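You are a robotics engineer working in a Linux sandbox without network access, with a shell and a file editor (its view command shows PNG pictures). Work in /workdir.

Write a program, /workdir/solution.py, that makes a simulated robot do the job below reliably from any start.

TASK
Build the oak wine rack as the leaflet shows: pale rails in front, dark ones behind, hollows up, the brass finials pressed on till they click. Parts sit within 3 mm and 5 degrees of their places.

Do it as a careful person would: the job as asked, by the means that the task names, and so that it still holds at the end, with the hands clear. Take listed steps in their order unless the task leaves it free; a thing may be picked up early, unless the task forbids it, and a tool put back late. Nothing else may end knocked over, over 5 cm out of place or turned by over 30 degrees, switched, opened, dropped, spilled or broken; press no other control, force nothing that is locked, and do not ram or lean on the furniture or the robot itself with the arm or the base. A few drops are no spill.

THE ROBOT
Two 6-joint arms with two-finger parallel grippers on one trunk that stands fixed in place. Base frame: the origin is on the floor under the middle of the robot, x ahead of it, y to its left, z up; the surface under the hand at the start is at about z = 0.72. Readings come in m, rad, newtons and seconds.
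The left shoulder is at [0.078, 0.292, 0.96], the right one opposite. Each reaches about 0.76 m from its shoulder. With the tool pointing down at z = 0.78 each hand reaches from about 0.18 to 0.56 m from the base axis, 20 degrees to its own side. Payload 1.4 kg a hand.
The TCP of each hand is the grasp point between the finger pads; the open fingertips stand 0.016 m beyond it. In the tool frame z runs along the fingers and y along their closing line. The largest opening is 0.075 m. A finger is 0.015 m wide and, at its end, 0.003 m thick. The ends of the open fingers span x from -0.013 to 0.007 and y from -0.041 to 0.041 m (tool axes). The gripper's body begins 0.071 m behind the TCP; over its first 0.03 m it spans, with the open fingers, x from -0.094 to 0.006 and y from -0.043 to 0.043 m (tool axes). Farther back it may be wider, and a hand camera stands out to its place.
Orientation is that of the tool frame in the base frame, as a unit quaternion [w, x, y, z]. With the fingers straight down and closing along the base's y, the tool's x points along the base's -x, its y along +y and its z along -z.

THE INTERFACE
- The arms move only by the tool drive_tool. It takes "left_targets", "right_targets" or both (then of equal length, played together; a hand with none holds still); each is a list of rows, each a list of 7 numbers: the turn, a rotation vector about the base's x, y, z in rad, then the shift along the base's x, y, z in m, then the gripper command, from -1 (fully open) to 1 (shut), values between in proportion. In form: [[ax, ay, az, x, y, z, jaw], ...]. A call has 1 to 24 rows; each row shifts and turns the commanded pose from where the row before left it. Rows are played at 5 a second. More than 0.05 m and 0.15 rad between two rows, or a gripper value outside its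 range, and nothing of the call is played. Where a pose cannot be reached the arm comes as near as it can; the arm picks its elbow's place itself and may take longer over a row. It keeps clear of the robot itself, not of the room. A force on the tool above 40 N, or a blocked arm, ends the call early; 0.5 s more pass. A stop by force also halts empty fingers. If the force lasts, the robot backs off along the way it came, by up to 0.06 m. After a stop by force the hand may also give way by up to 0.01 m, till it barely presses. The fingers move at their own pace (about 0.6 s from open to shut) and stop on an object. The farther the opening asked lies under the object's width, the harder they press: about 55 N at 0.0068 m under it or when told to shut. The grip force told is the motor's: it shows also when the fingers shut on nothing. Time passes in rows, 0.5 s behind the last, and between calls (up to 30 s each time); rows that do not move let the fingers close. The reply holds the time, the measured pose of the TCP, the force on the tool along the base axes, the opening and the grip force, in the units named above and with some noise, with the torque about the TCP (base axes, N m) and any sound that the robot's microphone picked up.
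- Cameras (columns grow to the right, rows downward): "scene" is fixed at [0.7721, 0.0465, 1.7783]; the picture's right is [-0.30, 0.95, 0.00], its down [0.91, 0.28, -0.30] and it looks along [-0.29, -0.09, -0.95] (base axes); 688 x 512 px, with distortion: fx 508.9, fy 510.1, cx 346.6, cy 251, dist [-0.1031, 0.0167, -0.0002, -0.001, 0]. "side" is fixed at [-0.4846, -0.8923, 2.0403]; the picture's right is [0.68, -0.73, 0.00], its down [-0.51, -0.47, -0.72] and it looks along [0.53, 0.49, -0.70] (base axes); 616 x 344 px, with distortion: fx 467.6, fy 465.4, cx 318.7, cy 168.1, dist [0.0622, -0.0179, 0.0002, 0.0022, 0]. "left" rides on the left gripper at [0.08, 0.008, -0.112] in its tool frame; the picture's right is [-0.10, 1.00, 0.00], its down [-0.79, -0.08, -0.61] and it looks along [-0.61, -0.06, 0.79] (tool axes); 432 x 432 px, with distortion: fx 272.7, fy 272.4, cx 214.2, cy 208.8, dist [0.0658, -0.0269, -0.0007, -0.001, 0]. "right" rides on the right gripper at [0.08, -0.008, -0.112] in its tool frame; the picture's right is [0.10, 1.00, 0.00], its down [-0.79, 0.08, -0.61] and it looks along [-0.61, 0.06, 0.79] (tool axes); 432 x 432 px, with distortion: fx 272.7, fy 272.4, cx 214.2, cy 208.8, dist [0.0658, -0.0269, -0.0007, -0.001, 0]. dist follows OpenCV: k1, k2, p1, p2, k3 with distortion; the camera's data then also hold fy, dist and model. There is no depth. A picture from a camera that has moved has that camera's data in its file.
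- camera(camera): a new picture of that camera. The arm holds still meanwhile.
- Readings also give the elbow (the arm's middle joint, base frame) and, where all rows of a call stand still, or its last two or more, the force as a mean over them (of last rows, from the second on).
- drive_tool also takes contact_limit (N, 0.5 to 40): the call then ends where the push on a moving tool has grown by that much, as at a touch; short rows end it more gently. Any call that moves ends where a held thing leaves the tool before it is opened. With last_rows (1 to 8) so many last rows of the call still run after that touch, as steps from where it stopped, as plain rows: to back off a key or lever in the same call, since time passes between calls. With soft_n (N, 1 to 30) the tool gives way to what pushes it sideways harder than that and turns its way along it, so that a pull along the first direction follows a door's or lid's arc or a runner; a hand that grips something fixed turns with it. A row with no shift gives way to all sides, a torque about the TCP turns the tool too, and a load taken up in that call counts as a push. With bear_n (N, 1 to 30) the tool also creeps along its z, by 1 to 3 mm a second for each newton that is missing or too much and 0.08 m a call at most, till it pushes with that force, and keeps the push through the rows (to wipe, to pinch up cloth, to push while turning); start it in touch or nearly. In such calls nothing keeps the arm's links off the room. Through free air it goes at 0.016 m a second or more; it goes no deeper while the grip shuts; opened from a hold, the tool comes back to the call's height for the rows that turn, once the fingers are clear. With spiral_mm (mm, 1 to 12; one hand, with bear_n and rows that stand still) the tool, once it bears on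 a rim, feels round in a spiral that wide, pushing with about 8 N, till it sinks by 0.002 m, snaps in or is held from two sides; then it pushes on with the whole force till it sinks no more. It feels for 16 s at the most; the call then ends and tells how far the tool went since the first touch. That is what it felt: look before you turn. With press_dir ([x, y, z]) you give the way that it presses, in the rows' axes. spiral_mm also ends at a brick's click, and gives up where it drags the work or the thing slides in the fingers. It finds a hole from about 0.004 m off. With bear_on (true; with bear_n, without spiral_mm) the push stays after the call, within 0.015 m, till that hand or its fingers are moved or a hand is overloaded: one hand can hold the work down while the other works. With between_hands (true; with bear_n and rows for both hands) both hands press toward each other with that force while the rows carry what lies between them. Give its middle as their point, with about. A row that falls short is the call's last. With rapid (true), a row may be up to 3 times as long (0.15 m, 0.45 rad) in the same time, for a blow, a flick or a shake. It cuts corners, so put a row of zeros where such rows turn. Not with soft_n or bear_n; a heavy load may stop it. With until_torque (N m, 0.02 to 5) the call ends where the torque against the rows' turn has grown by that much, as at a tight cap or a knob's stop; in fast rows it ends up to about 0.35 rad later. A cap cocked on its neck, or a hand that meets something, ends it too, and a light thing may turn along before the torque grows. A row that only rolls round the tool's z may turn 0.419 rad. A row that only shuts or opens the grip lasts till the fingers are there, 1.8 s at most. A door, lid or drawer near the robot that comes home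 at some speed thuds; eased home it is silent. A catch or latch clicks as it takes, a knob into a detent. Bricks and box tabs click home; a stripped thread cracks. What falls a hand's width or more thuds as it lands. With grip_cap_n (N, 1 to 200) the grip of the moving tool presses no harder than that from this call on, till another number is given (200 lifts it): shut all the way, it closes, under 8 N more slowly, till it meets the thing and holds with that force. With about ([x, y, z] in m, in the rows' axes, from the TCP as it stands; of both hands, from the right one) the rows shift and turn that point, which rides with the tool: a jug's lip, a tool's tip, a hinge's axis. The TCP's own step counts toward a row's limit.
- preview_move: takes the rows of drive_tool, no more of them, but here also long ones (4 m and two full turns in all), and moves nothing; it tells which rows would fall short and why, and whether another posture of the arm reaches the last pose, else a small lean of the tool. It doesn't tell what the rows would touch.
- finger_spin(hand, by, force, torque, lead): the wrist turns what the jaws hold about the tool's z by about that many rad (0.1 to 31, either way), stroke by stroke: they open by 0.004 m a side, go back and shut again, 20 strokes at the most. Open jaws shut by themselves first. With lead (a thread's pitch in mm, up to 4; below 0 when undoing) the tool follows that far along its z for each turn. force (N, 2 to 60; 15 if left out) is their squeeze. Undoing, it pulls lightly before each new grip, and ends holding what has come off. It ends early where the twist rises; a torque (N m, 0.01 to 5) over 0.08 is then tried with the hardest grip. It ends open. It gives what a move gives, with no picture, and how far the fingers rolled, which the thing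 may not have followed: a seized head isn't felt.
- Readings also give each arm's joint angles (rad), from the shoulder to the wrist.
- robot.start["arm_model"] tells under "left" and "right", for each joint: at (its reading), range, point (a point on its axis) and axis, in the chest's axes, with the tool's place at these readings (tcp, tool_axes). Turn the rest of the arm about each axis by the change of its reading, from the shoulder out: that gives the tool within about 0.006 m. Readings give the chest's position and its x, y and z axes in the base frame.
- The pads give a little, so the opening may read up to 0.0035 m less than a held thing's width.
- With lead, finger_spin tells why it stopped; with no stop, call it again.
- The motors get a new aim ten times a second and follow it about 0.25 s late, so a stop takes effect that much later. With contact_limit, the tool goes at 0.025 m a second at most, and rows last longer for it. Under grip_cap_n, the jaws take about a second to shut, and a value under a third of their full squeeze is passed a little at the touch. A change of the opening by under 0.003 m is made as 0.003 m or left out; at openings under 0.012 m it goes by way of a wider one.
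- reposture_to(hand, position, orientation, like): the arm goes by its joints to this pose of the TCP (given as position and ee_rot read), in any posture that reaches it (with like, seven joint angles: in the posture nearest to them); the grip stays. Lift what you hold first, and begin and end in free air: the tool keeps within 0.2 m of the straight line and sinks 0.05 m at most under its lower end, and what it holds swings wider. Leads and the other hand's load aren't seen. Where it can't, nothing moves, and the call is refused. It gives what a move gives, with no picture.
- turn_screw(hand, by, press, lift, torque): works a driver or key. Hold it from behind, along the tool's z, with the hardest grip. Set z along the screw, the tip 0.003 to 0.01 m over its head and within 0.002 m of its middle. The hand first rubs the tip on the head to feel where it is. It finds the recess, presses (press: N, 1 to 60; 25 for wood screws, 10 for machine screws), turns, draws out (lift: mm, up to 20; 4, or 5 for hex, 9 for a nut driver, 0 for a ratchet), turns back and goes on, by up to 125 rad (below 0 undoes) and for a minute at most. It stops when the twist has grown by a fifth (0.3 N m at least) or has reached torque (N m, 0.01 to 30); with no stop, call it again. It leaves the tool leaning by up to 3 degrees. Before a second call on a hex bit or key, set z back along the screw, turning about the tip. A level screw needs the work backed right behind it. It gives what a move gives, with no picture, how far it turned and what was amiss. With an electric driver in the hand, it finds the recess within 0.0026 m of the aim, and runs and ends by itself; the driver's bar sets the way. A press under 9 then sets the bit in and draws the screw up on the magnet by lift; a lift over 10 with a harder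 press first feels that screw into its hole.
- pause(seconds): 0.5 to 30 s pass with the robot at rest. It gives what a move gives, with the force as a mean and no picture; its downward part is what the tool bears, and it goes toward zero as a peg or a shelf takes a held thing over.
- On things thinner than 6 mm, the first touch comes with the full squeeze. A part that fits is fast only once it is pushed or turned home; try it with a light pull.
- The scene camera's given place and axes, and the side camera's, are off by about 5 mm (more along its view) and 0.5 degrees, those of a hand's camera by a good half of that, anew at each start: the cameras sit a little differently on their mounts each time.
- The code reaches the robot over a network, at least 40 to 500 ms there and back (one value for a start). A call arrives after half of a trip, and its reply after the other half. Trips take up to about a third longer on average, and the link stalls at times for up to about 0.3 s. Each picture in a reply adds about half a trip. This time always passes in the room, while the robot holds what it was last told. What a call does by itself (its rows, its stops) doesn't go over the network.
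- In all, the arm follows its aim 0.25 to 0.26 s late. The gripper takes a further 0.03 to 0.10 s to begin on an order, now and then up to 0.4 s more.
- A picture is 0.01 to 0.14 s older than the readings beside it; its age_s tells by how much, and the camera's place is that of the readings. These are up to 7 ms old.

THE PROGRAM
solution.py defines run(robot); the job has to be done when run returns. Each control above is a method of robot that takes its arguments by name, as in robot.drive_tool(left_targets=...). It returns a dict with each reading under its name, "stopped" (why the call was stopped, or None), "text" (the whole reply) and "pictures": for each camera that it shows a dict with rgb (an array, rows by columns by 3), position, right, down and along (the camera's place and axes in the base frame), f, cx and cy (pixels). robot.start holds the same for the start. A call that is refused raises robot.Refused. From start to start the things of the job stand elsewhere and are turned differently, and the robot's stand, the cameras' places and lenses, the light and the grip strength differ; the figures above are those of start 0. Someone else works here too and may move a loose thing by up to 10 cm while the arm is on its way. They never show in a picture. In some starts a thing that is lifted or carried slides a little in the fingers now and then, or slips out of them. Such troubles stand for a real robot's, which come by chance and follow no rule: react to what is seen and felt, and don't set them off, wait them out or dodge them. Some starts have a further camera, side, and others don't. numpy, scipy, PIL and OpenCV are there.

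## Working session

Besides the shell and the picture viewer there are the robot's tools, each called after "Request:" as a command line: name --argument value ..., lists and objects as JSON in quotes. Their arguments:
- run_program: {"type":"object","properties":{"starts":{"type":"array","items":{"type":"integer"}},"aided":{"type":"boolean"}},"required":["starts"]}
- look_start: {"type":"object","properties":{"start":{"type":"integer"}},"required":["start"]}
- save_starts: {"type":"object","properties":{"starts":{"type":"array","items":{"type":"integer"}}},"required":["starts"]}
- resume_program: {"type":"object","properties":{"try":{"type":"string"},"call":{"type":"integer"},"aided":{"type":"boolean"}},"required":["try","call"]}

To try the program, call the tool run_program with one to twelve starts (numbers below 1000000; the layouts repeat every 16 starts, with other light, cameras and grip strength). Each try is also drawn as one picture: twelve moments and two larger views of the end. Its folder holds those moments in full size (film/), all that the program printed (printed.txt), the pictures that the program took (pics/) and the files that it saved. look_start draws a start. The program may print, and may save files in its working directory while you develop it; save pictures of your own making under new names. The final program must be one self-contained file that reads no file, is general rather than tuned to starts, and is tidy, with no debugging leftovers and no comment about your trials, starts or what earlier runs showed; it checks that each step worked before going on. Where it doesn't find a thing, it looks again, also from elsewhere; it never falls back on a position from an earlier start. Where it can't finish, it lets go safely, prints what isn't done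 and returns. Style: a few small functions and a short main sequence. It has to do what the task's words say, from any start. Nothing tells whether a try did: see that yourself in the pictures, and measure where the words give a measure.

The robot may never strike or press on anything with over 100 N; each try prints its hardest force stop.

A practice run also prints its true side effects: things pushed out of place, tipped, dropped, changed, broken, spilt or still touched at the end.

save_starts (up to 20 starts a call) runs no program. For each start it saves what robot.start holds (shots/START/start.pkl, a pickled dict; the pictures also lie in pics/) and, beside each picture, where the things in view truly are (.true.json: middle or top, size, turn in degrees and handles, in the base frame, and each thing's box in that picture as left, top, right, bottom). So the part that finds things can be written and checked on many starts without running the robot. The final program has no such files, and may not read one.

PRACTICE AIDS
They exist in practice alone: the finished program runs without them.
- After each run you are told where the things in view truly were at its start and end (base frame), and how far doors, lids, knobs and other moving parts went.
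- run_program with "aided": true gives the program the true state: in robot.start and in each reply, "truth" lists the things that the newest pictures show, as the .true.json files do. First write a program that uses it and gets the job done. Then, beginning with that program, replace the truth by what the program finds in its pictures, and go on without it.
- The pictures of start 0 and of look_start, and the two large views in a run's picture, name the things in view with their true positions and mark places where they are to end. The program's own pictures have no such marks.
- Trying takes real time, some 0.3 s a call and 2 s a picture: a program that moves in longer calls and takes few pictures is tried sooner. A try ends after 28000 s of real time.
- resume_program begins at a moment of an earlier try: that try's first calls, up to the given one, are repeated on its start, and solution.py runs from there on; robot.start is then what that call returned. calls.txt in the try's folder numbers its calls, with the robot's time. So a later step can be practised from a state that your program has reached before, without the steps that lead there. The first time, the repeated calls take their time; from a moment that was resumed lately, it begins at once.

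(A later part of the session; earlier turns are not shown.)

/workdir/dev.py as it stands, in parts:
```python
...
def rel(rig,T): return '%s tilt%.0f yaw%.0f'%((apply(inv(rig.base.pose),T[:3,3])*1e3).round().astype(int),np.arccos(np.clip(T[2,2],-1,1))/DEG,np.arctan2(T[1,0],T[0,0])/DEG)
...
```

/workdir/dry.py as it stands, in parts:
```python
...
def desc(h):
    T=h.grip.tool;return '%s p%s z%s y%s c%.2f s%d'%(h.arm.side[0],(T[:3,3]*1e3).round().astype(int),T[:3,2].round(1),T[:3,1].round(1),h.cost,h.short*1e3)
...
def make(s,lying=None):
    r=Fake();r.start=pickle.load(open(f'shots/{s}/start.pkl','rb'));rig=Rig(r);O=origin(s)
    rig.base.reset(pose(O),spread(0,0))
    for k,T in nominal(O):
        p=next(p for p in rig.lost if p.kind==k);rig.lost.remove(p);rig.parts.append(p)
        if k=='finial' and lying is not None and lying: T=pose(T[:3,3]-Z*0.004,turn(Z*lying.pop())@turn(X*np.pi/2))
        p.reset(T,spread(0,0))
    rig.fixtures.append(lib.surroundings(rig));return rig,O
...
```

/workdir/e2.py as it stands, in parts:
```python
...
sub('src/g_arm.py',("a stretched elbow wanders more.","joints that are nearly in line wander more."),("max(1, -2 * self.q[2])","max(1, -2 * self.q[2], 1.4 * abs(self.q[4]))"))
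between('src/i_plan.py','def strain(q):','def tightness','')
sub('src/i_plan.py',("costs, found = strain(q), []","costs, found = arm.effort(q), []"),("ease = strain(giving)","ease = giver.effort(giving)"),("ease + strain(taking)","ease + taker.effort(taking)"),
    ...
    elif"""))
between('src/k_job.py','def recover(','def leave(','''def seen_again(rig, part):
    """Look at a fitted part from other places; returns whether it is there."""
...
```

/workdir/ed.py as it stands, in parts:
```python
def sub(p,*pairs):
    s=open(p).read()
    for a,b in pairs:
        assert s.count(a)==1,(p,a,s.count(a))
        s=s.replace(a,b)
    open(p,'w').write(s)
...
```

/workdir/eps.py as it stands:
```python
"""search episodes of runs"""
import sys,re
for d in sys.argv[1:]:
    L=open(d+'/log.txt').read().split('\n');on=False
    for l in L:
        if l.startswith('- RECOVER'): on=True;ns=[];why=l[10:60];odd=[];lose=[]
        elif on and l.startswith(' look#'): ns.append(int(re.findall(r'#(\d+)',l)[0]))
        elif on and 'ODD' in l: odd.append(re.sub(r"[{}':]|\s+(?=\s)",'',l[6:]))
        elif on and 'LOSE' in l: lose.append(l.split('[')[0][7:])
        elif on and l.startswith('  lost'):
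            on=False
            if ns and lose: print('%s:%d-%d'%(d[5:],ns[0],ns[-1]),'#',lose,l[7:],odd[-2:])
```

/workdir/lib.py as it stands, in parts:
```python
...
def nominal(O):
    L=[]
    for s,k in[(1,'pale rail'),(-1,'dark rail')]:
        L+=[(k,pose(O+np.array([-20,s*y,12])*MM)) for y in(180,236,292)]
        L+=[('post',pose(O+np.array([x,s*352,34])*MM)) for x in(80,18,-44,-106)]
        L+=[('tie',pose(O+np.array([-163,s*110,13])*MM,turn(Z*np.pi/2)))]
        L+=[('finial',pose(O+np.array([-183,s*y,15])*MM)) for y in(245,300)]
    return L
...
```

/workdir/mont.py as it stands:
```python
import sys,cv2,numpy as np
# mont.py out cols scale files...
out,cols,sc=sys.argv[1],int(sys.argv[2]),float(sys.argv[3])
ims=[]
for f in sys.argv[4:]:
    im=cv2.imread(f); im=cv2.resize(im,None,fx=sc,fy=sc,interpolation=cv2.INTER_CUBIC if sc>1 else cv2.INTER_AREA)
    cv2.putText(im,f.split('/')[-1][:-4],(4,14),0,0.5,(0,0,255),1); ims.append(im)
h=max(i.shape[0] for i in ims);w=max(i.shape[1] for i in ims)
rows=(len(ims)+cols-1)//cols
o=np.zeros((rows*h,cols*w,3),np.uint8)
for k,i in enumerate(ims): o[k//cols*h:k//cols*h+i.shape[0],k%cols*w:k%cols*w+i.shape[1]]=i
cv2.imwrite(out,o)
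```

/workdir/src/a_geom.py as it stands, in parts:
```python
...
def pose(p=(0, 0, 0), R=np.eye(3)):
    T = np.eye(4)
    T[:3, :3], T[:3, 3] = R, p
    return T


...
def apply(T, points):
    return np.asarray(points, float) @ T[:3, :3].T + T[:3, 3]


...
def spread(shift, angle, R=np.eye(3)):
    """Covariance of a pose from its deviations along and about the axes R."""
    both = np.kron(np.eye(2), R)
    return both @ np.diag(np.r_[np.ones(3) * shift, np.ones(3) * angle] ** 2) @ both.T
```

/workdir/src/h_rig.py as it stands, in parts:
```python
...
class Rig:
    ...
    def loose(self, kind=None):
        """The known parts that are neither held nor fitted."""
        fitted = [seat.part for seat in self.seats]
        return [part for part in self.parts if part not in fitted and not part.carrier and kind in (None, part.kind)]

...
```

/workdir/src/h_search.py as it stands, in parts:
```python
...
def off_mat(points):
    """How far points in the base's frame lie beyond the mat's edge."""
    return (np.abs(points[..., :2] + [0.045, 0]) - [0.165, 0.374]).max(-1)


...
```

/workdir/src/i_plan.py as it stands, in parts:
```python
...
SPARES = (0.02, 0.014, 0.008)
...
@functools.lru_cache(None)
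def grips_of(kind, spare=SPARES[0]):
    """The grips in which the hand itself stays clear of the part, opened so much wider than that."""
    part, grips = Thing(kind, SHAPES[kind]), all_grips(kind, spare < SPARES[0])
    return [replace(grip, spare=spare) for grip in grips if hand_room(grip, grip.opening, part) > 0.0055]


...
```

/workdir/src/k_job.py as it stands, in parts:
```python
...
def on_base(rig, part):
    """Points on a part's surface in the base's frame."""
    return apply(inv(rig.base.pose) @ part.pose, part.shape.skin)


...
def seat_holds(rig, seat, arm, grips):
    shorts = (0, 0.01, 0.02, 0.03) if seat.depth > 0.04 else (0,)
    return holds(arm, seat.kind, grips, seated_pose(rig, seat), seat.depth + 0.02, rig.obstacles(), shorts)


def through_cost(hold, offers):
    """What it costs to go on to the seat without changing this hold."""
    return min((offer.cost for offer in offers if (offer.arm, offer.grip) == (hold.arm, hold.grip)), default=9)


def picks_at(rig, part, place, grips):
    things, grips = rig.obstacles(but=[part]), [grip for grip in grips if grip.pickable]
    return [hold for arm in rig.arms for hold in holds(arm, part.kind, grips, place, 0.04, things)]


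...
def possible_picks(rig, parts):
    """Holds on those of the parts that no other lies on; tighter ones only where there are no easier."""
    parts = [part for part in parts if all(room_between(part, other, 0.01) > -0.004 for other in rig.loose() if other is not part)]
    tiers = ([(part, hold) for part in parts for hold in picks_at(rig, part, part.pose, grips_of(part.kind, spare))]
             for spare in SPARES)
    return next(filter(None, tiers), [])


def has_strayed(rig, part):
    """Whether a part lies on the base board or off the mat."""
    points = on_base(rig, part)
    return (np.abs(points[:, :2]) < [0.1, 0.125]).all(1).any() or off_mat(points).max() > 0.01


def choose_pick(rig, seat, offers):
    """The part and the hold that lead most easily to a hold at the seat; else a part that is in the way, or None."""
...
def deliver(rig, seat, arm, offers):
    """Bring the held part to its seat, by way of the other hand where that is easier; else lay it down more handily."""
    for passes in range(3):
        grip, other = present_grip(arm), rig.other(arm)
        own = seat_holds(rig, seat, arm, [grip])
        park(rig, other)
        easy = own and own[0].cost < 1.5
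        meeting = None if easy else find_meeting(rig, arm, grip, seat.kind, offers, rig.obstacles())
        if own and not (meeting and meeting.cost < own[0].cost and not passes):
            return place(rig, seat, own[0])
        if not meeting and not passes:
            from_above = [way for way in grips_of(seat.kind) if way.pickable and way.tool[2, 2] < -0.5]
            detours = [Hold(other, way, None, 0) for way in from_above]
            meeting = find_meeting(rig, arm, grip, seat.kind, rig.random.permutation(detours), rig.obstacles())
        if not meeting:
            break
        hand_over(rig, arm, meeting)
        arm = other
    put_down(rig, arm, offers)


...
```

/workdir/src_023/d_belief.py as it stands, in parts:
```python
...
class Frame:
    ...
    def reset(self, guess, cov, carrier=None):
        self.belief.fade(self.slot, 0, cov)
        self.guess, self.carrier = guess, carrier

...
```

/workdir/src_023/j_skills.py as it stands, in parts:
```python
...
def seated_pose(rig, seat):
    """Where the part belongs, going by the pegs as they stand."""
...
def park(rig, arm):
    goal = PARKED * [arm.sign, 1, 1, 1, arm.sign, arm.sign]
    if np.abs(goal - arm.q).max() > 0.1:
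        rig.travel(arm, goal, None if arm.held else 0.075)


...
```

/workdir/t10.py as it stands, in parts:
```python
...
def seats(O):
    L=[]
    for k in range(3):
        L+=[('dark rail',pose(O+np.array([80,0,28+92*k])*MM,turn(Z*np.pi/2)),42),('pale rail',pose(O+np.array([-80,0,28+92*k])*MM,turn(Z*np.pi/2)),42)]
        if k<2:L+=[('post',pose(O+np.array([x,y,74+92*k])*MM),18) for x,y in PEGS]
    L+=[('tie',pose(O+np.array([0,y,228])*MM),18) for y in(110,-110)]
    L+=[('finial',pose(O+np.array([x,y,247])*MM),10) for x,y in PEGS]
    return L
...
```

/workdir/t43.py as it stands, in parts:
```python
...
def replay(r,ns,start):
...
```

```bash
cd /workdir && cat > t45.py <<'E'
import dry
from dry import *
dry.INFO=[]
rig,O=make(0)
for a in rig.arms: park(rig,a)
for seat in rig.seats[:2]:
    p=rig.loose(seat.kind)[0];p.reset(seated_pose(rig,seat),spread(0,0));seat.part=p
seat=rig.seats[2]
t0=time.time()
offers = sorted((hold for arm in rig.arms for hold in seat_holds(rig, seat, arm, grips_of(seat.kind))),key=lambda hold: hold.cost + hold.grip.cost)
print(len(offers),time.time()-t0)
for h in offers[:10]: print(desc(h))
print([has_strayed(rig,p) for p in rig.loose('post')])
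for p in rig.loose('post'): print(off_mat(on_base(rig,p)).max())
pk=possible_picks(rig,rig.loose('post'));print(len(pk),time.time()-t0)
part,h=choose_pick(rig,seat,offers);print(part.pose[:3,3]-O,desc(h),through_cost(h,offers),time.time()-t0)
E
timeout 300 python3 t45.py
```

```text
148 0.7873249053955078
l p[ 0  0 22] z[-0.5  0.  -0.9] y[-0. -1. -0.] c0.00 s0
l p[ 0  0 22] z[ 0.5  0.  -0.9] y[0. 1. 0.] c0.00 s0
l p[0 0 8] z[-0.6  0.  -0.8] y[-0. -1. -0.] c0.00 s0
l p[ 0  0 22] z[-0.6  0.  -0.8] y[-0. -1. -0.] c0.00 s0
l p[0 0 8] z[ 0.6  0.  -0.8] y[0. 1. 0.] c0.00 s0
l p[ 0  0 22] z[ 0.6  0.  -0.8] y[0. 1. 0.] c0.00 s0
l p[ 0  0 22] z[-1.   0.  -0.3] y[-0. -1. -0.] c0.00 s0
l p[ 0  0 22] z[ 1.   0.  -0.3] y[0. 1. 0.] c0.00 s0
l p[0 0 8] z[-0.7  0.  -0.7] y[-0. -1. -0.] c0.00 s0
l p[ 0  0 22] z[-0.7  0.  -0.7] y[-0. -1. -0.] c0.00 s0
[np.False_, np.False_, np.False_, np.False_, np.False_, np.False_, np.False_, np.False_]
-0.010097194777068552
-0.010097194777068552
-0.010097194777068552
-0.010097194777068552
-0.01001081240572016
-0.01001081240572016
-0.01001081240572016
-0.01001081240572016
792 10.09332537651062
[0.08 0.35 0.03] l p[ 0  0 22] z[-0.3  0.  -1. ] y[-0. -1. -0.] c0.00 s0 9 22.418988466262817
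```

```bash
cd /workdir && cat ed.py && python3 - <<'E'
from ed import *
sub('src/i_plan.py','def grips_of(kind, spare=SPARES[0]):','def grips_of(kind, spare):')
sub('src/k_job.py','for way in grips_of(seat.kind) if','for way in grips_of(seat.kind, SPARES[0]) if')
sub('src/k_job.py','''        offers = sorted((hold for arm in rig.arms for hold in seat_holds(rig, seat, arm, grips_of(seat.kind))),
                        key=lambda hold: hold.cost + hold.grip.cost)
''','''        offers = [hold for arm in rig.arms for hold in seat_holds(rig, seat, arm, grips_of(seat.kind, SPARES[0]))]
        offers.sort(key=lambda hold: hold.cost + hold.grip.cost)
''')
E
(timeout -s INT 500 python3 dry.py v 0 2>&1 | cut -c1-200 | head -40) & (timeout -s INT 500 python3 dry.py l 3 2>&1 | cut -c1-200 | head -40 > v/d3.txt); wait; cat v/d3.txt
```

```text
def sub(p,*pairs):
    s=open(p).read()
    for a,b in pairs:
        assert s.count(a)==1,(p,a,s.count(a))
        s=s.replace(a,b)
    open(p,'w').write(s)
def between(p,a,b,new):
    s=open(p).read();i=s.index(a);j=s.index(b,i) if b else len(s);open(p,'w').write(s[:i]+new+s[j:])
== 0 [ 0.47 -0.09  0.74]
0 dark rail [0, 1] G r p[90  0  9] z[ 0.  0. -1.] y[-0. -1. -0.] c0.34 s0 T47/71 2 G l p[90  0  9] z[-0.7  0.  -0.7] y[-0. -1. -0.] c1.00 s0 P c0.55 s0 J3 -0.67 T21/30 cams2 18s
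1 pale rail [2, 3] 3 G l p[90  0  9] z[-0.8  0.  -0.6] y[-0. -1. -0.] c0.35 s0 P c0.62 s20 J3 0.46 T39/64 cams2 15s
2 post [0] 2 G l p[ 0  0 22] z[-0.3  0.  -1. ] y[-0. -1. -0.] c0.00 s0 PUTDOWN T16/32 2 G l p[ 0  0 22] z[ 0.  0. -1.] y[0. 1. 0.] c0.00 s0 PUTDOWN T1/1 G l p[ 0  0 22] z[ 0.  0. -1.] y[-0. -1. -0.] c
3 post [1] G r p[ 0  0 22] z[-0.3  0.  -1. ] y[-0. -1. -0.] c0.00 s0 P c0.00 s0 J3 -0.53 T17/40 cams2 12s
4 post [2] 4 G r p[0 0 8] z[ 0.7  0.  -0.7] y[0. 1. 0.] c0.00 s0 P c0.00 s0 J3 0.54 T20/42 cams2 16s
5 post [3] 3 G r p[ 0  0 22] z[-0.4  0.  -0.9] y[-0. -1. -0.] c0.01 s0 P c0.00 s0 J3 0.59 T20/44 cams2 13s
6 dark rail [0, 1] 3 G r p[90  0  9] z[ 0.  0. -1.] y[-0. -1. -0.] c0.34 s0 T46/100 2 G l p[90  0  9] z[-0.9  0.  -0.5] y[-0. -1. -0.] c0.54 s0 P c0.09 s0 J3 -0.50 T17/33 cams2 10s
7 pale rail [2, 3] 3 G r p[90  0  9] z[-0.8  0.  -0.6] y[-0. -1. -0.] c0.38 s0 P c0.12 s0 J3 0.44 T45/83 cams2 10s
8 post [0] 2 G l p[ 0  0 22] z[ 0.  0. -1.] y[-0. -1. -0.] c0.00 s0 PUTDOWN T15/30 G l p[ 0  0 22] z[ 0.  0. -1.] y[-0. -1. -0.] c0.00 s0 PUTDOWN T2/3 G l p[ 0  0 22] z[ 0.  0. -1.] y[-0. -1. -0.] c0.
9 post [1] G r p[ 0  0 22] z[-0.1  0.  -1. ] y[-0. -1. -0.] c0.00 s0 PUTDOWN T11/23 G r p[ 0  0 22] z[-0.1  0.  -1. ] y[-0. -1. -0.] c0.00 s0 PUTDOWN T2/3 G r p[ 0  0 22] z[ 0.1  0.  -1. ] y[0. 1. 0.]
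Traceback (most recent call last):
  File "/workdir/dry.py", line 53, in <module>
    if not seat.part: work_on(rig,seat)
                      ~~~~~~~^^^^^^^^^^
  File "/workdir/src/k_job.py", line 226, in work_on
    deliver(rig, seat, arm, offers)
    ~~~~~~~^^^^^^^^^^^^^^^^^^^^^^^^
  File "/workdir/src/k_job.py", line 169, in deliver
    put_down(rig, arm, offers)
    ~~~~~~~~^^^^^^^^^^^^^^^^^^
  File "/workdir/dry.py", line 34, in fpd
    def fpd(rig,arm,*a): INFO.append('PUTDOWN');_pd(rig,arm,*a)
                                                ~~~^^^^^^^^^^^^
  File "/workdir/src/k_job.py", line 190, in put_down
    onward = [again.cost + through_cost(again, offers) for again in picks_at(rig, part, T, wanted)]
                                                                    ~~~~~~~~^^^^^^^^^^^^^^^^^^^^^^
  File "/workdir/src/k_job.py", line 104, in picks_at
    return [hold for arm in rig.arms for hold in holds(arm, part.kind, grips, place, 0.04, things)]
                                                 ~~~~~^^^^^^^^^^^^^^^^^^^^^^^^^^^^^^^^^^^^^^^^^^^^
  File "/workdir/src/i_plan.py", line 115, in holds
    cost += tightness(arm.room(rows, grip.opening, things), grip)
                      ~~~~~~~~^^^^^^^^^^^^^^^^^^^^^^^^^^^^
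  File "/workdir/src/g_arm.py", line 119, in room
    least = clearance(some, arm_centres(links), (ARM_BALLS[:, 4] * MM + spare).ravel(), least)
  File "/workdir/src/b_shapes.py", line 216, in clearance
    if (low > highest).any() or (high < lowest).any():
       ~~~~~~~~~~~~~~~~~~~^^
== 3 [ 0.52 -0.14  0.74]
0 dark rail [0, 1] G r p[90  0  9] z[ 0.  0. -1.] y[-0. -1. -0.] c0.34 s0 T34/66 2 G l p[-90  -4   4] z[ 0.5  0.6 -0.6] y[0.  0.7 0.7] c1.27 s0 P c0.72 s30 J3 -0.23 T21/34 cams2 14s
2 post [0] 2 G l p[ 0  0 22] z[ 0.4  0.  -0.9] y[0. 1. 0.] c0.01 s0 PUTDOWN T14/29 G l p[ 0  0 22] z[-0.4  0.  -0.9] y[-0. -1. -0.] c0.00 s0 PUTDOWN T1/1 G l p[ 0  0 22] z[ 0.4  0.  -0.9] y[0. 1. 0.] 
6 dark rail [0, 1] 4 G r p[90  0  9] z[-0.8  0.  -0.6] y[-0. -1. -0.] c0.40 s0 T36/135 2 G l p[0 6 0] z[-0.4 -0.9  0. ] y[0. 0. 1.] c0.20 s0 P c0.10 s0 J3 -0.48 T23/63 cams2 10s
8 post [0] 3 G l p[ 0  0 22] z[ 0.3  0.  -1. ] y[0. 1. 0.] c0.00 s0 PUTDOWN T14/29 3 G l p[ 0  0 22] z[ 0.  0. -1.] y[0. 1. 0.] c0.00 s0 PUTDOWN T1/2 G l p[ 0  0 22] z[ 0.  0. -1.] y[0. 1. 0.] c0.00 s
9 post [1] G r p[ 0  0 22] z[-0.3  0.  -1. ] y[-0. -1. -0.] c0.01 s0 PUTDOWN T47/110 3 G r p[ 0  0 22] z[-0.1  0.  -1. ] y[-0. -1. -0.] c0.00 s0 PUTDOWN T12/24 2 G r p[ 0  0 22] z[ 0.  0. -1.] y[-0. -
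12 dark rail [0, 1] 3 G r p[90  0  9] z[-0.8  0.  -0.6] y[-0. -1. -0.] c0.28 s0 T29/87 3 G l p[ 0 -6  0] z[0.4 0.9 0. ] y[0. 0. 1.] c0.20 s0 2 P c0.10 s0 J3 -0.38 T22/78 cams2 8s
14 tie [0, 2] 3 G r p[ 0  0 -8] z[-0.  0.  1.] y[0. 1. 0.] c0.38 s0 T59/148 2 G l p[60  0 -8] z[-0.9  0.   0.4] y[0. 1. 0.] c0.79 s0 2 P c0.19 s0 J3 0.18 T48/137 2 cams2 10s
15 tie [1, 3] 2 4 G l p[25  0 -8] z[-0.7  0.   0.7] y[0. 1. 0.] c0.54 s0 T23/46 3 G r p[60  0  8] z[-0.8  0.  -0.6] y[-0. -1. -0.] c0.73 s0 2 P c0.13 s0 J3 0.60 T41/136 2 cams2 8s
Traceback (most recent call last):
  File "/workdir/dry.py", line 53, in <module>
    if not seat.part: work_on(rig,seat)
                      ~~~~~~~^^^^^^^^^^
  File "/workdir/src/k_job.py", line 226, in work_on
    deliver(rig, seat, arm, offers)
    ~~~~~~~^^^^^^^^^^^^^^^^^^^^^^^^
  File "/workdir/src/k_job.py", line 169, in deliver
    put_down(rig, arm, offers)
    ~~~~~~~~^^^^^^^^^^^^^^^^^^
  File "/workdir/dry.py", line 34, in fpd
    def fpd(rig,arm,*a): INFO.append('PUTDOWN');_pd(rig,arm,*a)
                                                ~~~^^^^^^^^^^^^
  File "/workdir/src/k_job.py", line 190, in put_down
    onward = [again.cost + through_cost(again, offers) for again in picks_at(rig, part, T, wanted)]
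                                                                    ~~~~~~~~^^^^^^^^^^^^^^^^^^^^^^
  File "/workdir/src/k_job.py", line 104, in picks_at
    return [hold for arm in rig.arms for hold in holds(arm, part.kind, grips, place, 0.04, things)]
                                                 ~~~~~^^^^^^^^^^^^^^^^^^^^^^^^^^^^^^^^^^^^^^^^^^^^
  File "/workdir/src/i_plan.py", line 115, in holds
    cost += tightness(arm.room(rows, grip.opening, things), grip)
                      ~~~~~~~~^^^^^^^^^^^^^^^^^^^^^^^^^^^^
  File "/workdir/src/g_arm.py", line 116, in room
    true, read, least = self.links(q), self.foot @ link_poses(q), 0.02
                        ~~~~~~~~~~^^^
  File "/workdir/src/g_arm.py", line 51, in links
    return self.stand.pose @ link_poses(q + self.error(q))
                             ~~~~~~~~~~^^^^^^^^^^^^^^^^^^^
  File "/workdir/src/f_body.py", line 22, in link_poses
    R = R @ Rotation.from_rotvec(q[:, i, None] * axis).as_matrix()
  File "<stdin>", line 2, in <module>
  File "/workdir/ed.py", line 3, in sub
    for a,b in pairs:
        ^^^
ValueError: too many values to unpack (expected 2)
```

```bash
cd /workdir && python3 - <<'E' && 
from ed import *
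sub('src/i_plan.py',('def grips_of(kind, spare=SPARES[0]):','def grips_of(kind, spare):'))
sub('src/k_job.py',('for way in grips_of(seat.kind) if','for way in grips_of(seat.kind, SPARES[0]) if'),('''        offers = sorted((hold for arm in rig.arms for hold in seat_holds(rig, seat, arm, grips_of(seat.kind))),
                        key=lambda hold: hold.cost + hold.grip.cost)
''','''        offers = [hold for arm in rig.arms for hold in seat_holds(rig, seat, arm, grips_of(seat.kind, SPARES[0]))]
        offers.sort(key=lambda hold: hold.cost + hold.grip.cost)
'''))
E
{ (timeout -s INT 500 python3 dry.py v 0 2>&1 | cut -c1-170 | head -24) & (timeout -s INT 500 python3 dry.py l 3 2>&1 | cut -c1-200 | head -20 > v/d3.txt); wait; cat v/d3.txt; }
```

```text
== 0 [ 0.47 -0.09  0.74]
0 dark rail [0, 1] G r p[0 0 9] z[ 0.6  0.  -0.8] y[0. 1. 0.] c0.41 s0 P c0.48 s0 J3 -0.55 T39/62 2 cams2 6s
1 pale rail [2, 3] G l p[0 0 9] z[-0.6  0.  -0.8] y[-0. -1. -0.] c0.45 s0 P c0.44 s0 J3 -0.02 T37/58 3 cams2 4s
2 post [0] 2 2 G l p[ 0  0 22] z[-0.5  0.  -0.9] y[-0. -1. -0.] c0.06 s0 P c0.00 s0 J3 -0.51 T22/46 cams2 12s
3 post [1] 2 2 G r p[ 0  0 22] z[-0.3  0.  -1. ] y[-0. -1. -0.] c0.00 s0 P c0.00 s0 J3 -0.53 T17/39 cams2 10s
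4 post [2] 3 G r p[0 0 8] z[-0.7  0.  -0.7] y[-0. -1. -0.] c0.00 s0 P c0.00 s0 J3 0.54 T19/42 cams2 12s
5 post [3] 3 G r p[ 0  0 22] z[-0.4  0.  -0.9] y[-0. -1. -0.] c0.01 s0 P c0.00 s0 J3 0.59 T19/43 cams2 9s
6 dark rail [0, 1] 3 G r p[90  0  9] z[ 0.  0. -1.] y[-0. -1. -0.] c0.34 s0 T45/88 2 G l p[90  0  9] z[-0.9  0.  -0.5] y[-0. -1. -0.] c0.54 s0 P c0.09 s0 J3 -0.50 T18/35 
7 pale rail [2, 3] 2 G l p[0 0 9] z[-0.5  0.  -0.9] y[-0. -1. -0.] c0.49 s0 P c0.05 s0 J3 -0.32 T43/110 cams2 4s
8 post [0] 2 G l p[ 0  0 22] z[-0.6  0.  -0.8] y[-0. -1. -0.] c0.07 s0 P c0.00 s0 J3 -0.48 T29/65 cams2 9s
9 post [1] 3 G r p[ 0  0 22] z[-0.5  0.  -0.9] y[-0. -1. -0.] c0.00 s0 P c0.00 s0 J3 -0.26 T21/55 cams2 4s
10 post [2] 4 G r p[0 0 8] z[-0.8  0.  -0.6] y[-0. -1. -0.] c0.00 s0 P c0.00 s0 J3 0.54 T22/52 cams2 6s
11 post [3] 4 G r p[ 0  0 22] z[-0.3  0.  -1. ] y[-0. -1. -0.] c0.01 s0 P c0.00 s0 J3 0.21 T22/55 cams2 5s
12 dark rail [0, 1] 2 G r p[90  0  9] z[ 0.  0. -1.] y[-0. -1. -0.] c0.35 s0 T49/145 2 G l p[90  0  9] z[-1.   0.  -0.3] y[-0. -1. -0.] c0.57 s0 P c0.12 s0 J3 -0.37 T22/7
13 pale rail [2, 3] 3 G l p[0 0 9] z[ 0.6  0.  -0.8] y[0. 1. 0.] c0.43 s0 P c0.32 s0 J3 -0.42 T47/139 2 cams2 5s
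14 tie [0, 2] 2 4 G l p[0 0 8] z[-0.7  0.  -0.7] y[-0. -1. -0.] c0.53 s0 P c0.05 s0 J3 -0.13 T45/117 cams2 6s
15 tie [1, 3] 2 3 G r p[ 0  0 -8] z[-0.6  0.   0.8] y[0. 1. 0.] c0.53 s0 P c0.02 s0 J3 0.19 T45/139 cams2 5s
16 finial [0] 2 G r p[-8  0  5] z[ 0.8  0.  -0.6] y[0. 1. 0.] c0.36 s0 P c0.09 s0 J3 -0.35 T36/87 cams2 press l give [  0  -7  -5 -14  -3  -1] z[ 0.5 -0.5 -0.7] WEAK 2 11
17 finial [1] 2 G r p[-5  0  7] z[ 0.5  0.  -0.9] y[0. 1. 0.] c0.41 s0 P c0.05 s0 J3 -0.52 T42/93 cams2 press r give [ 0 -6 -4 -9 -2 -1] z[ 0.5  0.2 -0.9] 9s
18 finial [2] 3 G r p[5 0 7] z[-0.5  0.  -0.9] y[-0. -1. -0.] c0.34 s0 P c0.11 s0 J3 -0.31 T29/74 cams2 press l give [ 0 -5 -4 -5  0  0] z[ 0.3 -0.2 -0.9] 2 6s
19 finial [3] 2 G r p[-4  0  8] z[ 0.4  0.  -0.9] y[0. 1. 0.] c0.34 s0 P c0.05 s0 J3 0.13 T33/82 cams2 press r give [ 0 -4 -3 -1  0  0] z[ 0.2  0.1 -1. ] 2 4s
== 3 [ 0.52 -0.14  0.74]
0 dark rail [0, 1] G r p[90  0  9] z[ 0.  0. -1.] y[-0. -1. -0.] c0.34 s0 T34/66 2 G l p[-90  -4   4] z[ 0.5  0.6 -0.6] y[0.  0.7 0.7] c1.27 s0 P c0.72 s30 J3 -0.23 T21/34 cams2 12s
6 dark rail [0, 1] 2 G r p[90  0  9] z[-0.8  0.  -0.6] y[-0. -1. -0.] c0.40 s0 T41/126 2 G l p[0 6 0] z[-0.4 -0.9  0. ] y[0. 0. 1.] c0.20 s0 P c0.10 s0 J3 -0.48 T21/61 cams2 10s
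12 dark rail [0, 1] 4 G r p[90  0  9] z[-0.8  0.  -0.6] y[-0. -1. -0.] c0.28 s0 T30/89 3 G l p[ 0 -6  0] z[0.4 0.9 0. ] y[0. 0. 1.] c0.20 s0 2 P c0.10 s0 J3 -0.38 T22/78 cams2 7s
16 finial [0] 2 G r p[10  0 -1] z[-1.  0. -0.] y[-0. -1. -0.] c0.77 s0 P c0.16 s0 J3 0.31 T67/212 cams2 press r give [  0  -7  -5 -11  -9   0] z[ 0.8 -0.5 -0.2] WEAK 3 10s
17 finial [1] 3 G r p[10  0 -1] z[-1.  0. -0.] y[-0. -1. -0.] c0.40 s0 P c0.17 s0 J3 0.56 T40/87 2 cams2 press r give [  0  -7  -5 -12  -3   0] z[ 0.6 -0.2 -0.7] WEAK 3 2 6s
18 finial [2] 2 G r p[11  0  4] z[-0.9  0.  -0.4] y[0. 1. 0.] c0.41 s0 P c0.42 s0 J3 -0.08 T59/151 cams1 press r give [ 0 -6 -4 -7  0  0] z[ 0.3  0.3 -0.9] 3 5s
```

```bash
cd /workdir && ls runs | grep '^023' ; python3 eps.py runs/023_start* | cut -c1-250
```

```text
023_start14
023_start18
023_start31
023_start33
023_start39
023_start5
023_start52
023_start61
023_start14:14-14 # ['dark rail '] [] ['dark bottle rail [ -0. -77. 28.] yaw 39.0, tilt 0']
023_start14:51-51 # ['post '] [] ['turned post [ 73. -185. 55.] yaw -56.0, tilt 0']
023_start14:102-102 # ['post '] [] ['turned post [ 35. 251. 55.] yaw -106.0, tilt 0']
023_start14:117-117 # ['post '] [] ['turned post [ 22. -243. 55.] yaw -73.0, tilt 0']
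023_start14:141-141 # ['post '] [] ['turned post [ 11. -98. 28.] yaw -77.0, tilt 90']
023_start18:77-77 # ['dark rail '] [] ['dark bottle rail [ 56. -58. 43.] yaw 34.0, tilt 23']
023_start18:115-133 # ['post ', 'dark rail ', 'finial '] ['post'] ['dark bottle rail [ 56. -58. 43.] yaw 33.0, tilt 22', 'turned post [ 378. -279. -6.] yaw 151.0, tilt 90']
023_start18:148-166 # ['post ', 'finial ', 'dark rail ', 'dark rail '] ['post', 'post'] ['dark bottle rail [ 56. -58. 43.] yaw 33.0, tilt 22', 'turned post [ 378. -279. -6.] yaw 151.0, tilt 90']
023_start18:168-186 # ['dark rail '] ['post', 'post', 'dark rail'] ['dark bottle rail [ 56. -58. 43.] yaw 33.0, tilt 22', 'turned post [ 378. -279. -6.] yaw 151.0, tilt 90']
023_start31:22-22 # ['pale rail '] [] ['pale neck rail [ 10. 156. 12.] yaw 0.0, tilt 0']
023_start31:74-74 # ['dark rail '] [] ['pale neck rail [ 10. 156. 12.] yaw 0.0, tilt 0', 'dark bottle rail [ -9. -63. 28.] yaw 66.0, tilt 90']
023_start31:79-79 # ['dark rail '] [] ['dark bottle rail [ -9. -63. 28.] yaw 66.0, tilt 90', 'dark bottle rail [ 5. -241. 12.] yaw 21.0, tilt 0']
023_start31:94-94 # ['pale rail '] [] ['dark bottle rail [ -9. -63. 28.] yaw 66.0, tilt 90', 'pale neck rail [ -8. 253. 12.] yaw -12.0, tilt 0']
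023_start31:109-112 # ['post '] [] ['turned post [ 96. 216. 12.] yaw -64.0, tilt 90', 'dark bottle rail [ -9. -63. 28.] yaw 66.0, tilt 90']
023_start31:117-127 # ['post ', 'finial '] [] ['turned post [-116. 231. 12.] yaw -81.0, tilt 90', 'dark bottle rail [ -9. -63. 28.] yaw 66.0, tilt 90']
023_start31:142-160 # ['post ', 'post ', 'post '] ['post', 'post'] ['turned post [ -16. -248. 12.] yaw 70.0, tilt 90', 'turned post [ 5. -687. -726.] yaw 13.0, tilt 90']
023_start31:177-195 # ['post '] ['post'] ['turned post [ -16. -248. 12.] yaw 70.0, tilt 90', 'turned post [ 5. -687. -726.] yaw 13.0, tilt 90']
023_start33:106-106 # ['post '] [] []
023_start33:139-139 # ['dark rail '] [] ['dark bottle rail [ -4. -218. 12.] yaw 20.0, tilt 0']
023_start33:165-168 # ['tie '] [] ['side tie [-161. 31. 16.] yaw 10.0, tilt 6']
023_start33:174-192 # ['tie '] ['tie'] ['side tie [-508. -126. -734.] yaw -73.0, tilt 180']
023_start39:152-156 # ['tie '] [] ['side tie [-159. 261. 9.] yaw 61.0, tilt 28']
023_start5:14-14 # ['dark rail '] [] ['dark bottle rail [ 57. -32. 28.] yaw -91.0, tilt 0']
023_start5:58-59 # ['post '] [] ['turned post [-100. 261. 55.] yaw -106.0, tilt 0']
023_start5:74-75 # ['post '] [] ['turned post [ -5. -192. 14.] yaw -121.0, tilt 87']
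023_start5:110-111 # ['post '] [] ['turned post [ 68. 145. 55.] yaw -94.0, tilt 0', 'turned post [ -0. -186. 12.] yaw -123.0, tilt 90']
023_start5:125-143 # ['post '] ['post'] ['turned post [ 71. -261. 24.] yaw -32.0, tilt 76', 'turned post [ -0. -186. 12.] yaw -123.0, tilt 90']
023_start52:106-124 # ['finial '] ['post'] ['dark bottle rail [ 6. -277. 12.] yaw 1.0, tilt 0']
023_start61:149-149 # ['pale rail '] [] ['pale neck rail [-18. 244. 12.] yaw -16.0, tilt 0']
023_start61:173-173 # ['tie '] [] ['side tie [-156. -82. 13.] yaw 154.0, tilt 180']
023_start61:179-180 # ['tie ', 'finial '] [] ['side tie [-149. -71. 13.] yaw 158.0, tilt 180']
023_start61:193-193 # ['finial '] [] []
```

```bash
cd /workdir && cat > t46.py <<'E'
"""choose a pick in replayed episodes"""
import t43
from t43 import *
for a in sys.argv[1:]:
    if ':' not in a: continue
    r,ns=a.split(':');lo,hi=map(int,ns.split('-'));rig=replay(r,list(range(lo,hi+1)),int(r.split('start')[1]))
    for arm in rig.arms: arm.q=arm.aim=PARKED*[arm.sign,1,1,1,arm.sign,arm.sign];arm.held=None
    N=np.array([T[:3,3] for k,T in nominal(np.zeros(3))])
    for p in rig.loose():
        if np.linalg.norm(N-apply(inv(rig.base.pose),p.pose[:3,3]),axis=1).min()>0.004:
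            t0=time.time();out=[]
            for sp in SPARES:
                h=sorted(picks_at(rig,p,p.pose,grips_of(p.kind,sp)),key=lambda h:h.cost+h.grip.cost);out.append('%d %s'%(len(h),desc(h[0]) if h else ''))
            print('   ',p.kind,rel(rig,p.pose),'strayed',has_strayed(rig,p),*out,'%.0fs'%(time.time()-t0),sep=' | ',flush=True)
    seat=next(s for s in rig.seats if not s.done);t0=time.time()
    offers = [hold for arm in rig.arms for hold in seat_holds(rig, seat, arm, grips_of(seat.kind, SPARES[0]))]
    offers.sort(key=lambda hold: hold.cost + hold.grip.cost)
    c=choose_pick(rig,seat,offers)
    print('  seat',rig.seats.index(seat),seat.kind,'->',c and (c[0].kind,rel(rig,c[0].pose),desc(c[1]),c[1].grip.spare),'%.0fs'%(time.time()-t0),flush=True)
E
(timeout 550 python3 t46.py 023_start39:152-156 023_start14:141-141 023_start5:125-143 023_start33:165-168 > v/a.txt 2>&1) & (timeout 550 python3 t46.py 023_start18:77-77 023_start31:74-74 023_start14:14-14 023_start5:14-14 023_start61:173-173 > v/b.txt 2>&1); wait; cat v/a.txt v/b.txt | cut -c1-330
```

```text
023_start39 | 152 | -> | 156 | 11s | lost | [] | unchecked | [] | tie err [ 0.6 -0.7 -4.7] tilt 0 true 28
    | tie | [-158  260    4] tilt0 yaw152 | strayed | True | 0  | 30 l p[60  0 14] z[ 0.  0. -1.] y[0. 1. 0.] c0.68 s0 | 62 l p[60  0 14] z[ 0.  0. -1.] y[0. 1. 0.] c0.67 s0 | 3s
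  seat 14 tie -> ('tie', '[-158  260    4] tilt0 yaw152', 'l p[ 60   0 -14] z[-0.  0.  1.] y[-0. -1. -0.] c0.68 s0', 0.014) 5s
023_start14 | 141 | -> | 141 | 3s | lost | [] | unchecked | ['tie', 'post', 'finial'] | post err [-0.6 -0.  -0.2] tilt 90 true 90 | finial [-207 -300   11] tilt90 yaw-20
    | post | [ -10 -103   28] tilt90 yaw103 | strayed | True | 0  | 0  | 18 r p[ 11   0 -17] z[-1.   0.   0.3] y[-0. -1. -0.] c0.90 s0 | 22s
    | finial | [-207 -300   11] tilt90 yaw-20 | strayed | False | 2 r p[-11   0  -6] z[0.9 0.  0.4] y[-0. -1. -0.] c0.55 s0 | 10 r p[ 9  0 -5] z[-0.9  0.   0.4] y[0. 1. 0.] c0.69 s0 | 36 r p[ 9  0 -5] z[-0.9  0.   0.4] y[0. 1. 0.] c0.69 s0 | 9s
  seat 11 post -> ('post', '[ -10 -103   28] tilt90 yaw103', 'r p[ 11   0 -17] z[-1.   0.   0.3] y[-0. -1. -0.] c0.90 s0', 0.008) 24s
023_start5 | 125 | -> | 133 | 18s | lost | [] | unchecked | [] | post err [0.1 0.6 0.1] tilt 90 true 90 | post err [ 11.    2.  -11.9] tilt 90 true 76 | finial [-192 -248   11] tilt90 yaw-148
    | post | [ -17 -174   12] tilt90 yaw56 | strayed | False | 4 r p[10  0 16] z[-1.   0.  -0.1] y[-0. -1. -0.] c0.48 s0 | 24 r p[11  0 28] z[-1.   0.  -0.1] y[-0. -1. -0.] c0.26 s0 | 78 r p[11  0 28] z[-1.   0.  -0.1] y[-0. -1. -0.] c0.26 s0 | 11s
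    | post | [  78 -238   12] tilt90 yaw10 | strayed | False | 12 r p[-10   0  14] z[1.  0.  0.1] y[0. 1. 0.] c0.43 s0 | 56 r p[11  0  0] z[-1.  0. -0.] y[-0. -1. -0.] c0.23 s0 | 122 r p[11  0  0] z[-1.  0. -0.] y[-0. -1. -0.] c0.23 s0 | 14s
    | finial | [-192 -248   11] tilt90 yaw-148 | strayed | False | 22 r p[-10   0  -1] z[1. 0. 0.] y[-0. -1. -0.] c0.42 s0 | 28 r p[-10   0  -1] z[1. 0. 0.] y[-0. -1. -0.] c0.42 s0 | 46 r p[-10   0  -1] z[1. 0. 0.] y[-0. -1. -0.] c0.42 s0 | 6s
  seat 9 post -> ('post', '[ -17 -174   12] tilt90 yaw56', 'r p[10  0 16] z[-1.   0.  -0.1] y[-0. -1. -0.] c0.48 s0', 0.02) 5s
023_start33 | 165 | -> | 166 | 4s | lost | [] | unchecked | [] | tie err [-0.2  3.  -3. ] tilt 0 true 6
    | tie | [-161   34   13] tilt0 yaw102 | strayed | False | 36 l p[ 0  0 -8] z[0.7 0.  0.7] y[-0. -1. -0.] c0.40 s0 | 96 r p[ 60   0 -14] z[-0.  0.  1.] y[-0. -1. -0.] c0.05 s0 | 122 r p[ 60   0 -14] z[-0.  0.  1.] y[-0. -1. -0.] c0.05 s0 | 4s
  seat 14 tie -> ('tie', '[-161   34   13] tilt0 yaw102', 'l p[ 0  0 -8] z[0.7 0.  0.7] y[-0. -1. -0.] c0.40 s0', 0.02) 2s
023_start18 | 77 | -> | 77 | 3s | lost | ['dark rail'] | unchecked | ['post', 'finial', 'finial'] | finial [-185 -252   11] tilt90 yaw-170 | finial [-197  302   11] tilt90 yaw134
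    | finial | [-185 -252   11] tilt90 yaw-170 | strayed | False | 64 r p[10  0 -1] z[-1.  0. -0.] y[0. 1. 0.] c0.46 s0 | 92 r p[10  0 -1] z[-1.  0. -0.] y[0. 1. 0.] c0.46 s0 | 102 r p[10  0 -1] z[-1.  0. -0.] y[0. 1. 0.] c0.46 s0 | 7s
    | finial | [-197  302   11] tilt90 yaw134 | strayed | False | 53 l p[10  0 -1] z[-1.  0. -0.] y[-0. -1. -0.] c0.43 s0 | 72 l p[10  0 -1] z[-1.  0. -0.] y[-0. -1. -0.] c0.43 s0 | 90 l p[10  0 -1] z[-1.  0. -0.] y[-0. -1. -0.] c0.43 s0 | 5s
  seat 6 dark rail -> ('dark rail', '[ -20 -292   12] tilt1 yaw0', 'r p[90  0  9] z[-0.8  0.  -0.6] y[-0. -1. -0.] c0.27 s0', 0.02) 9s
023_start31 | 74 | -> | 74 | 3s | lost | [] | unchecked | ['tie', 'dark rail', 'pale rail', 'finial'] | dark rail err [ 0.3 -0.4 -0.2] tilt 90 true 90 | finial [-195  301   11] tilt90 yaw95
    | dark rail | [ -9 -63  28] tilt90 yaw-113 | strayed | True | 0  | 32 r p[  0 -13   0] z[0. 1. 0.] y[0. 0. 1.] c0.10 s0 | 48 r p[  0 -13   0] z[0. 1. 0.] y[0. 0. 1.] c0.10 s0 | 2s
    | pale rail | [ 11 156  12] tilt0 yaw1 | strayed | True | 0  | 8 l p[113   0  13] z[-0.9  0.  -0.5] y[-0. -1. -0.] c0.57 s0 | 22 l p[ 0  0 13] z[ 0.4  0.  -0.9] y[0. 1. 0.] c0.75 s0 | 2s
    | finial | [-195  301   11] tilt90 yaw95 | strayed | False | 15 l p[9 0 0] z[-1.   0.  -0.1] y[-0. -1. -0.] c0.49 s0 | 22 l p[9 0 0] z[-1.   0.  -0.1] y[-0. -1. -0.] c0.49 s0 | 30 l p[9 0 0] z[-1.   0.  -0.1] y[-0. -1. -0.] c0.49 s0 | 6s
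  seat 6 dark rail -> ('dark rail', '[ -9 -63  28] tilt90 yaw-113', 'r p[-113  -13    0] z[0.7 0.7 0. ] y[0. 0. 1.] c0.08 s0', 0.014) 2s
023_start14 | 14 | -> | 14 | 3s | lost | [] | unchecked | ['tie', 'post', 'dark rail', 'finial'] | finial [-207 -299   11] tilt90 yaw-20
    | dark rail | [  0 -77  28] tilt0 yaw39 | strayed | True | 46 r p[0 0 9] z[ 0.  0. -1.] y[-0. -1. -0.] c0.35 s0 | 108 r p[ 0  0 13] z[ 0.  0. -1.] y[-0. -1. -0.] c0.07 s0 | 118 r p[ 0  0 13] z[ 0.  0. -1.] y[0. 1. 0.] c0.07 s0 | 1s
    | finial | [-207 -299   11] tilt90 yaw-20 | strayed | False | 4 r p[10  0 -7] z[-0.9  0.   0.5] y[0. 1. 0.] c0.48 s0 | 16 r p[ 9  0 -5] z[-0.9  0.   0.4] y[0. 1. 0.] c0.69 s0 | 44 r p[ 9  0 -5] z[-0.9  0.   0.4] y[0. 1. 0.] c0.69 s0 | 10s
  seat 0 dark rail -> ('dark rail', '[  0 -77  28] tilt0 yaw39', 'r p[0 0 9] z[ 0.6  0.  -0.8] y[0. 1. 0.] c0.47 s0', 0.02) 1s
023_start5 | 14 | -> | 14 | 3s | lost | [] | unchecked | ['post', 'post', 'dark rail', 'finial'] | finial [-191 -248   11] tilt90 yaw-153
    | dark rail | [ 56 -32  28] tilt0 yaw88 | strayed | True | 29 r p[0 0 9] z[ 0.  0. -1.] y[0. 1. 0.] c0.41 s0 | 88 r p[ 0  0 13] z[ 0.  0. -1.] y[0. 1. 0.] c0.13 s0 | 118 r p[ 0  0 13] z[ 0.  0. -1.] y[0. 1. 0.] c0.13 s0 | 1s
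    | finial | [-191 -248   11] tilt90 yaw-153 | strayed | False | 32 r p[10  0 -1] z[-1.  0. -0.] y[0. 1. 0.] c0.42 s0 | 42 r p[10  0 -1] z[-1.  0. -0.] y[0. 1. 0.] c0.42 s0 | 56 r p[10  0 -1] z[-1.  0. -0.] y[0. 1. 0.] c0.42 s0 | 6s
  seat 0 dark rail -> ('dark rail', '[ 56 -32  28] tilt0 yaw88', 'r p[0 0 9] z[-0.6  0.  -0.8] y[-0. -1. -0.] c0.52 s0', 0.02) 2s
023_start61 | 173 | -> | 173 | 3s | lost | [] | unchecked | ['tie', 'finial'] | tie err [ 0.6  0.5 -0. ] tilt 0 true 180 | finial [-196 -259   11] tilt90 yaw127
    | tie | [-155  -81   13] tilt0 yaw65 | strayed | False | 34 r p[25  0  8] z[-0.8  0.  -0.6] y[-0. -1. -0.] c0.28 s0 | 148 r p[25  0 14] z[-0.8  0.  -0.6] y[-0. -1. -0.] c0.04 s0 | 200 r p[25  0 14] z[-0.8  0.  -0.6] y[-0. -1. -0.] c0.04 s0 | 5s
    | finial | [-196 -259   11] tilt90 yaw127 | strayed | False | 31 r p[10  0 -1] z[-1.  0. -0.] y[-0. -1. -0.] c0.41 s0 | 50 r p[10  0 -1] z[-1.  0. -0.] y[-0. -1. -0.] c0.41 s0 | 86 r p[10  0 -1] z[-1.  0. -0.] y[-0. -1. -0.] c0.41 s0 | 6s
  seat 15 tie -> ('tie', '[-155  -81   13] tilt0 yaw65', 'r p[25  0  8] z[-0.8  0.  -0.6] y[-0. -1. -0.] c0.28 s0', 0.02) 1s
```

```bash
cd /workdir && timeout 500 python3 t43.py -v 023_start5:125-143 2>&1 | cut -c1-250
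```

```text
  LOSE finial [-194 -250   10] tilt90 yaw-147
  LOSE post [ -18 -174   12] tilt90 yaw56
 look#0 ['scene'] [0.84]
  found | post | 0.94? [ -18 -174   12] tilt90 yaw56 | 0.57? [  71 -239   12] tilt90 yaw177
  found | finial | 0.67? [-191 -250   11] tilt90 yaw36
 look#0 ['right'] [0.79] r d[ 0.82 -0.13  0.32 -1.27 -3.45  1.59]
  found | post | 0.93? [ -18 -174   12] tilt90 yaw56 | (L 0.31 [  71 -243   14] tilt144 yaw110)
 look#0 ['right'] [0.9] r d[-0.7   0.55  0.12  0.3   2.55 -0.11]
  found | post | 0.95 [ -18 -174   12] tilt90 yaw56 | (L 0.25 [  75 -260   20] tilt141 yaw85)
 look#0 ['right'] [0.87] r d[-0.11 -0.37 -0.06 -0.67 -1.07 -0.55]
  none | post | 0.57 [  77 -240   12] tilt90 yaw9 | 0.57 [  77 -240   12] tilt90 yaw9
 look#0 ['right'] [0.82] r d[ 0.29  0.31  0.22  0.26 -1.36  1.57]
 look#0 ['right'] [0.78] r d[-0.09 -0.14 -0.13 -0.31  0.16 -1.06]
  found | post | 0.57 [  78 -238   12] tilt90 yaw10 | (L 0.31 [  85 -241    1] tilt144 yaw-67)
 look#0 ['right'] [0.87] r d[-0.52  0.61  0.56 -0.12  0.77  0.65]
 look#0 ['right'] [0.84] r d[-0.09  0.02 -0.61  2.3   0.38 -0.63]
 look#0 ['right'] [0.86] r d[ 1.11  0.53 -0.34  2.15 -4.31  0.54]
  found | finial | 0.72 [-192 -248   11] tilt90 yaw-148 | (L 0.49 [-192 -251    4] tilt170 yaw-129)
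023_start5 | 125 | -> | 133 | 18s | lost | [] | unchecked | [] | post err [0.1 0.6 0.1] tilt 90 true 90 | post err [ 11.    2.  -11.9] tilt 90 true 76 | finial [-192 -248   11] tilt90 yaw-148
```

```bash
cd /workdir && ls runs/023_start5/o | sed -n 125,135p; python3 mont.py v/a.jpg 3 0.7 $(ls runs/023_start5/o/12[5-9]* runs/023_start5/o/130*)
```

```text
125_scene.jpg
126_right.jpg
127_right.jpg
128_right.jpg
129_right.jpg
130_right.jpg
131_right.jpg
132_right.jpg
133_right.jpg
134_right.jpg
135_right.jpg
```

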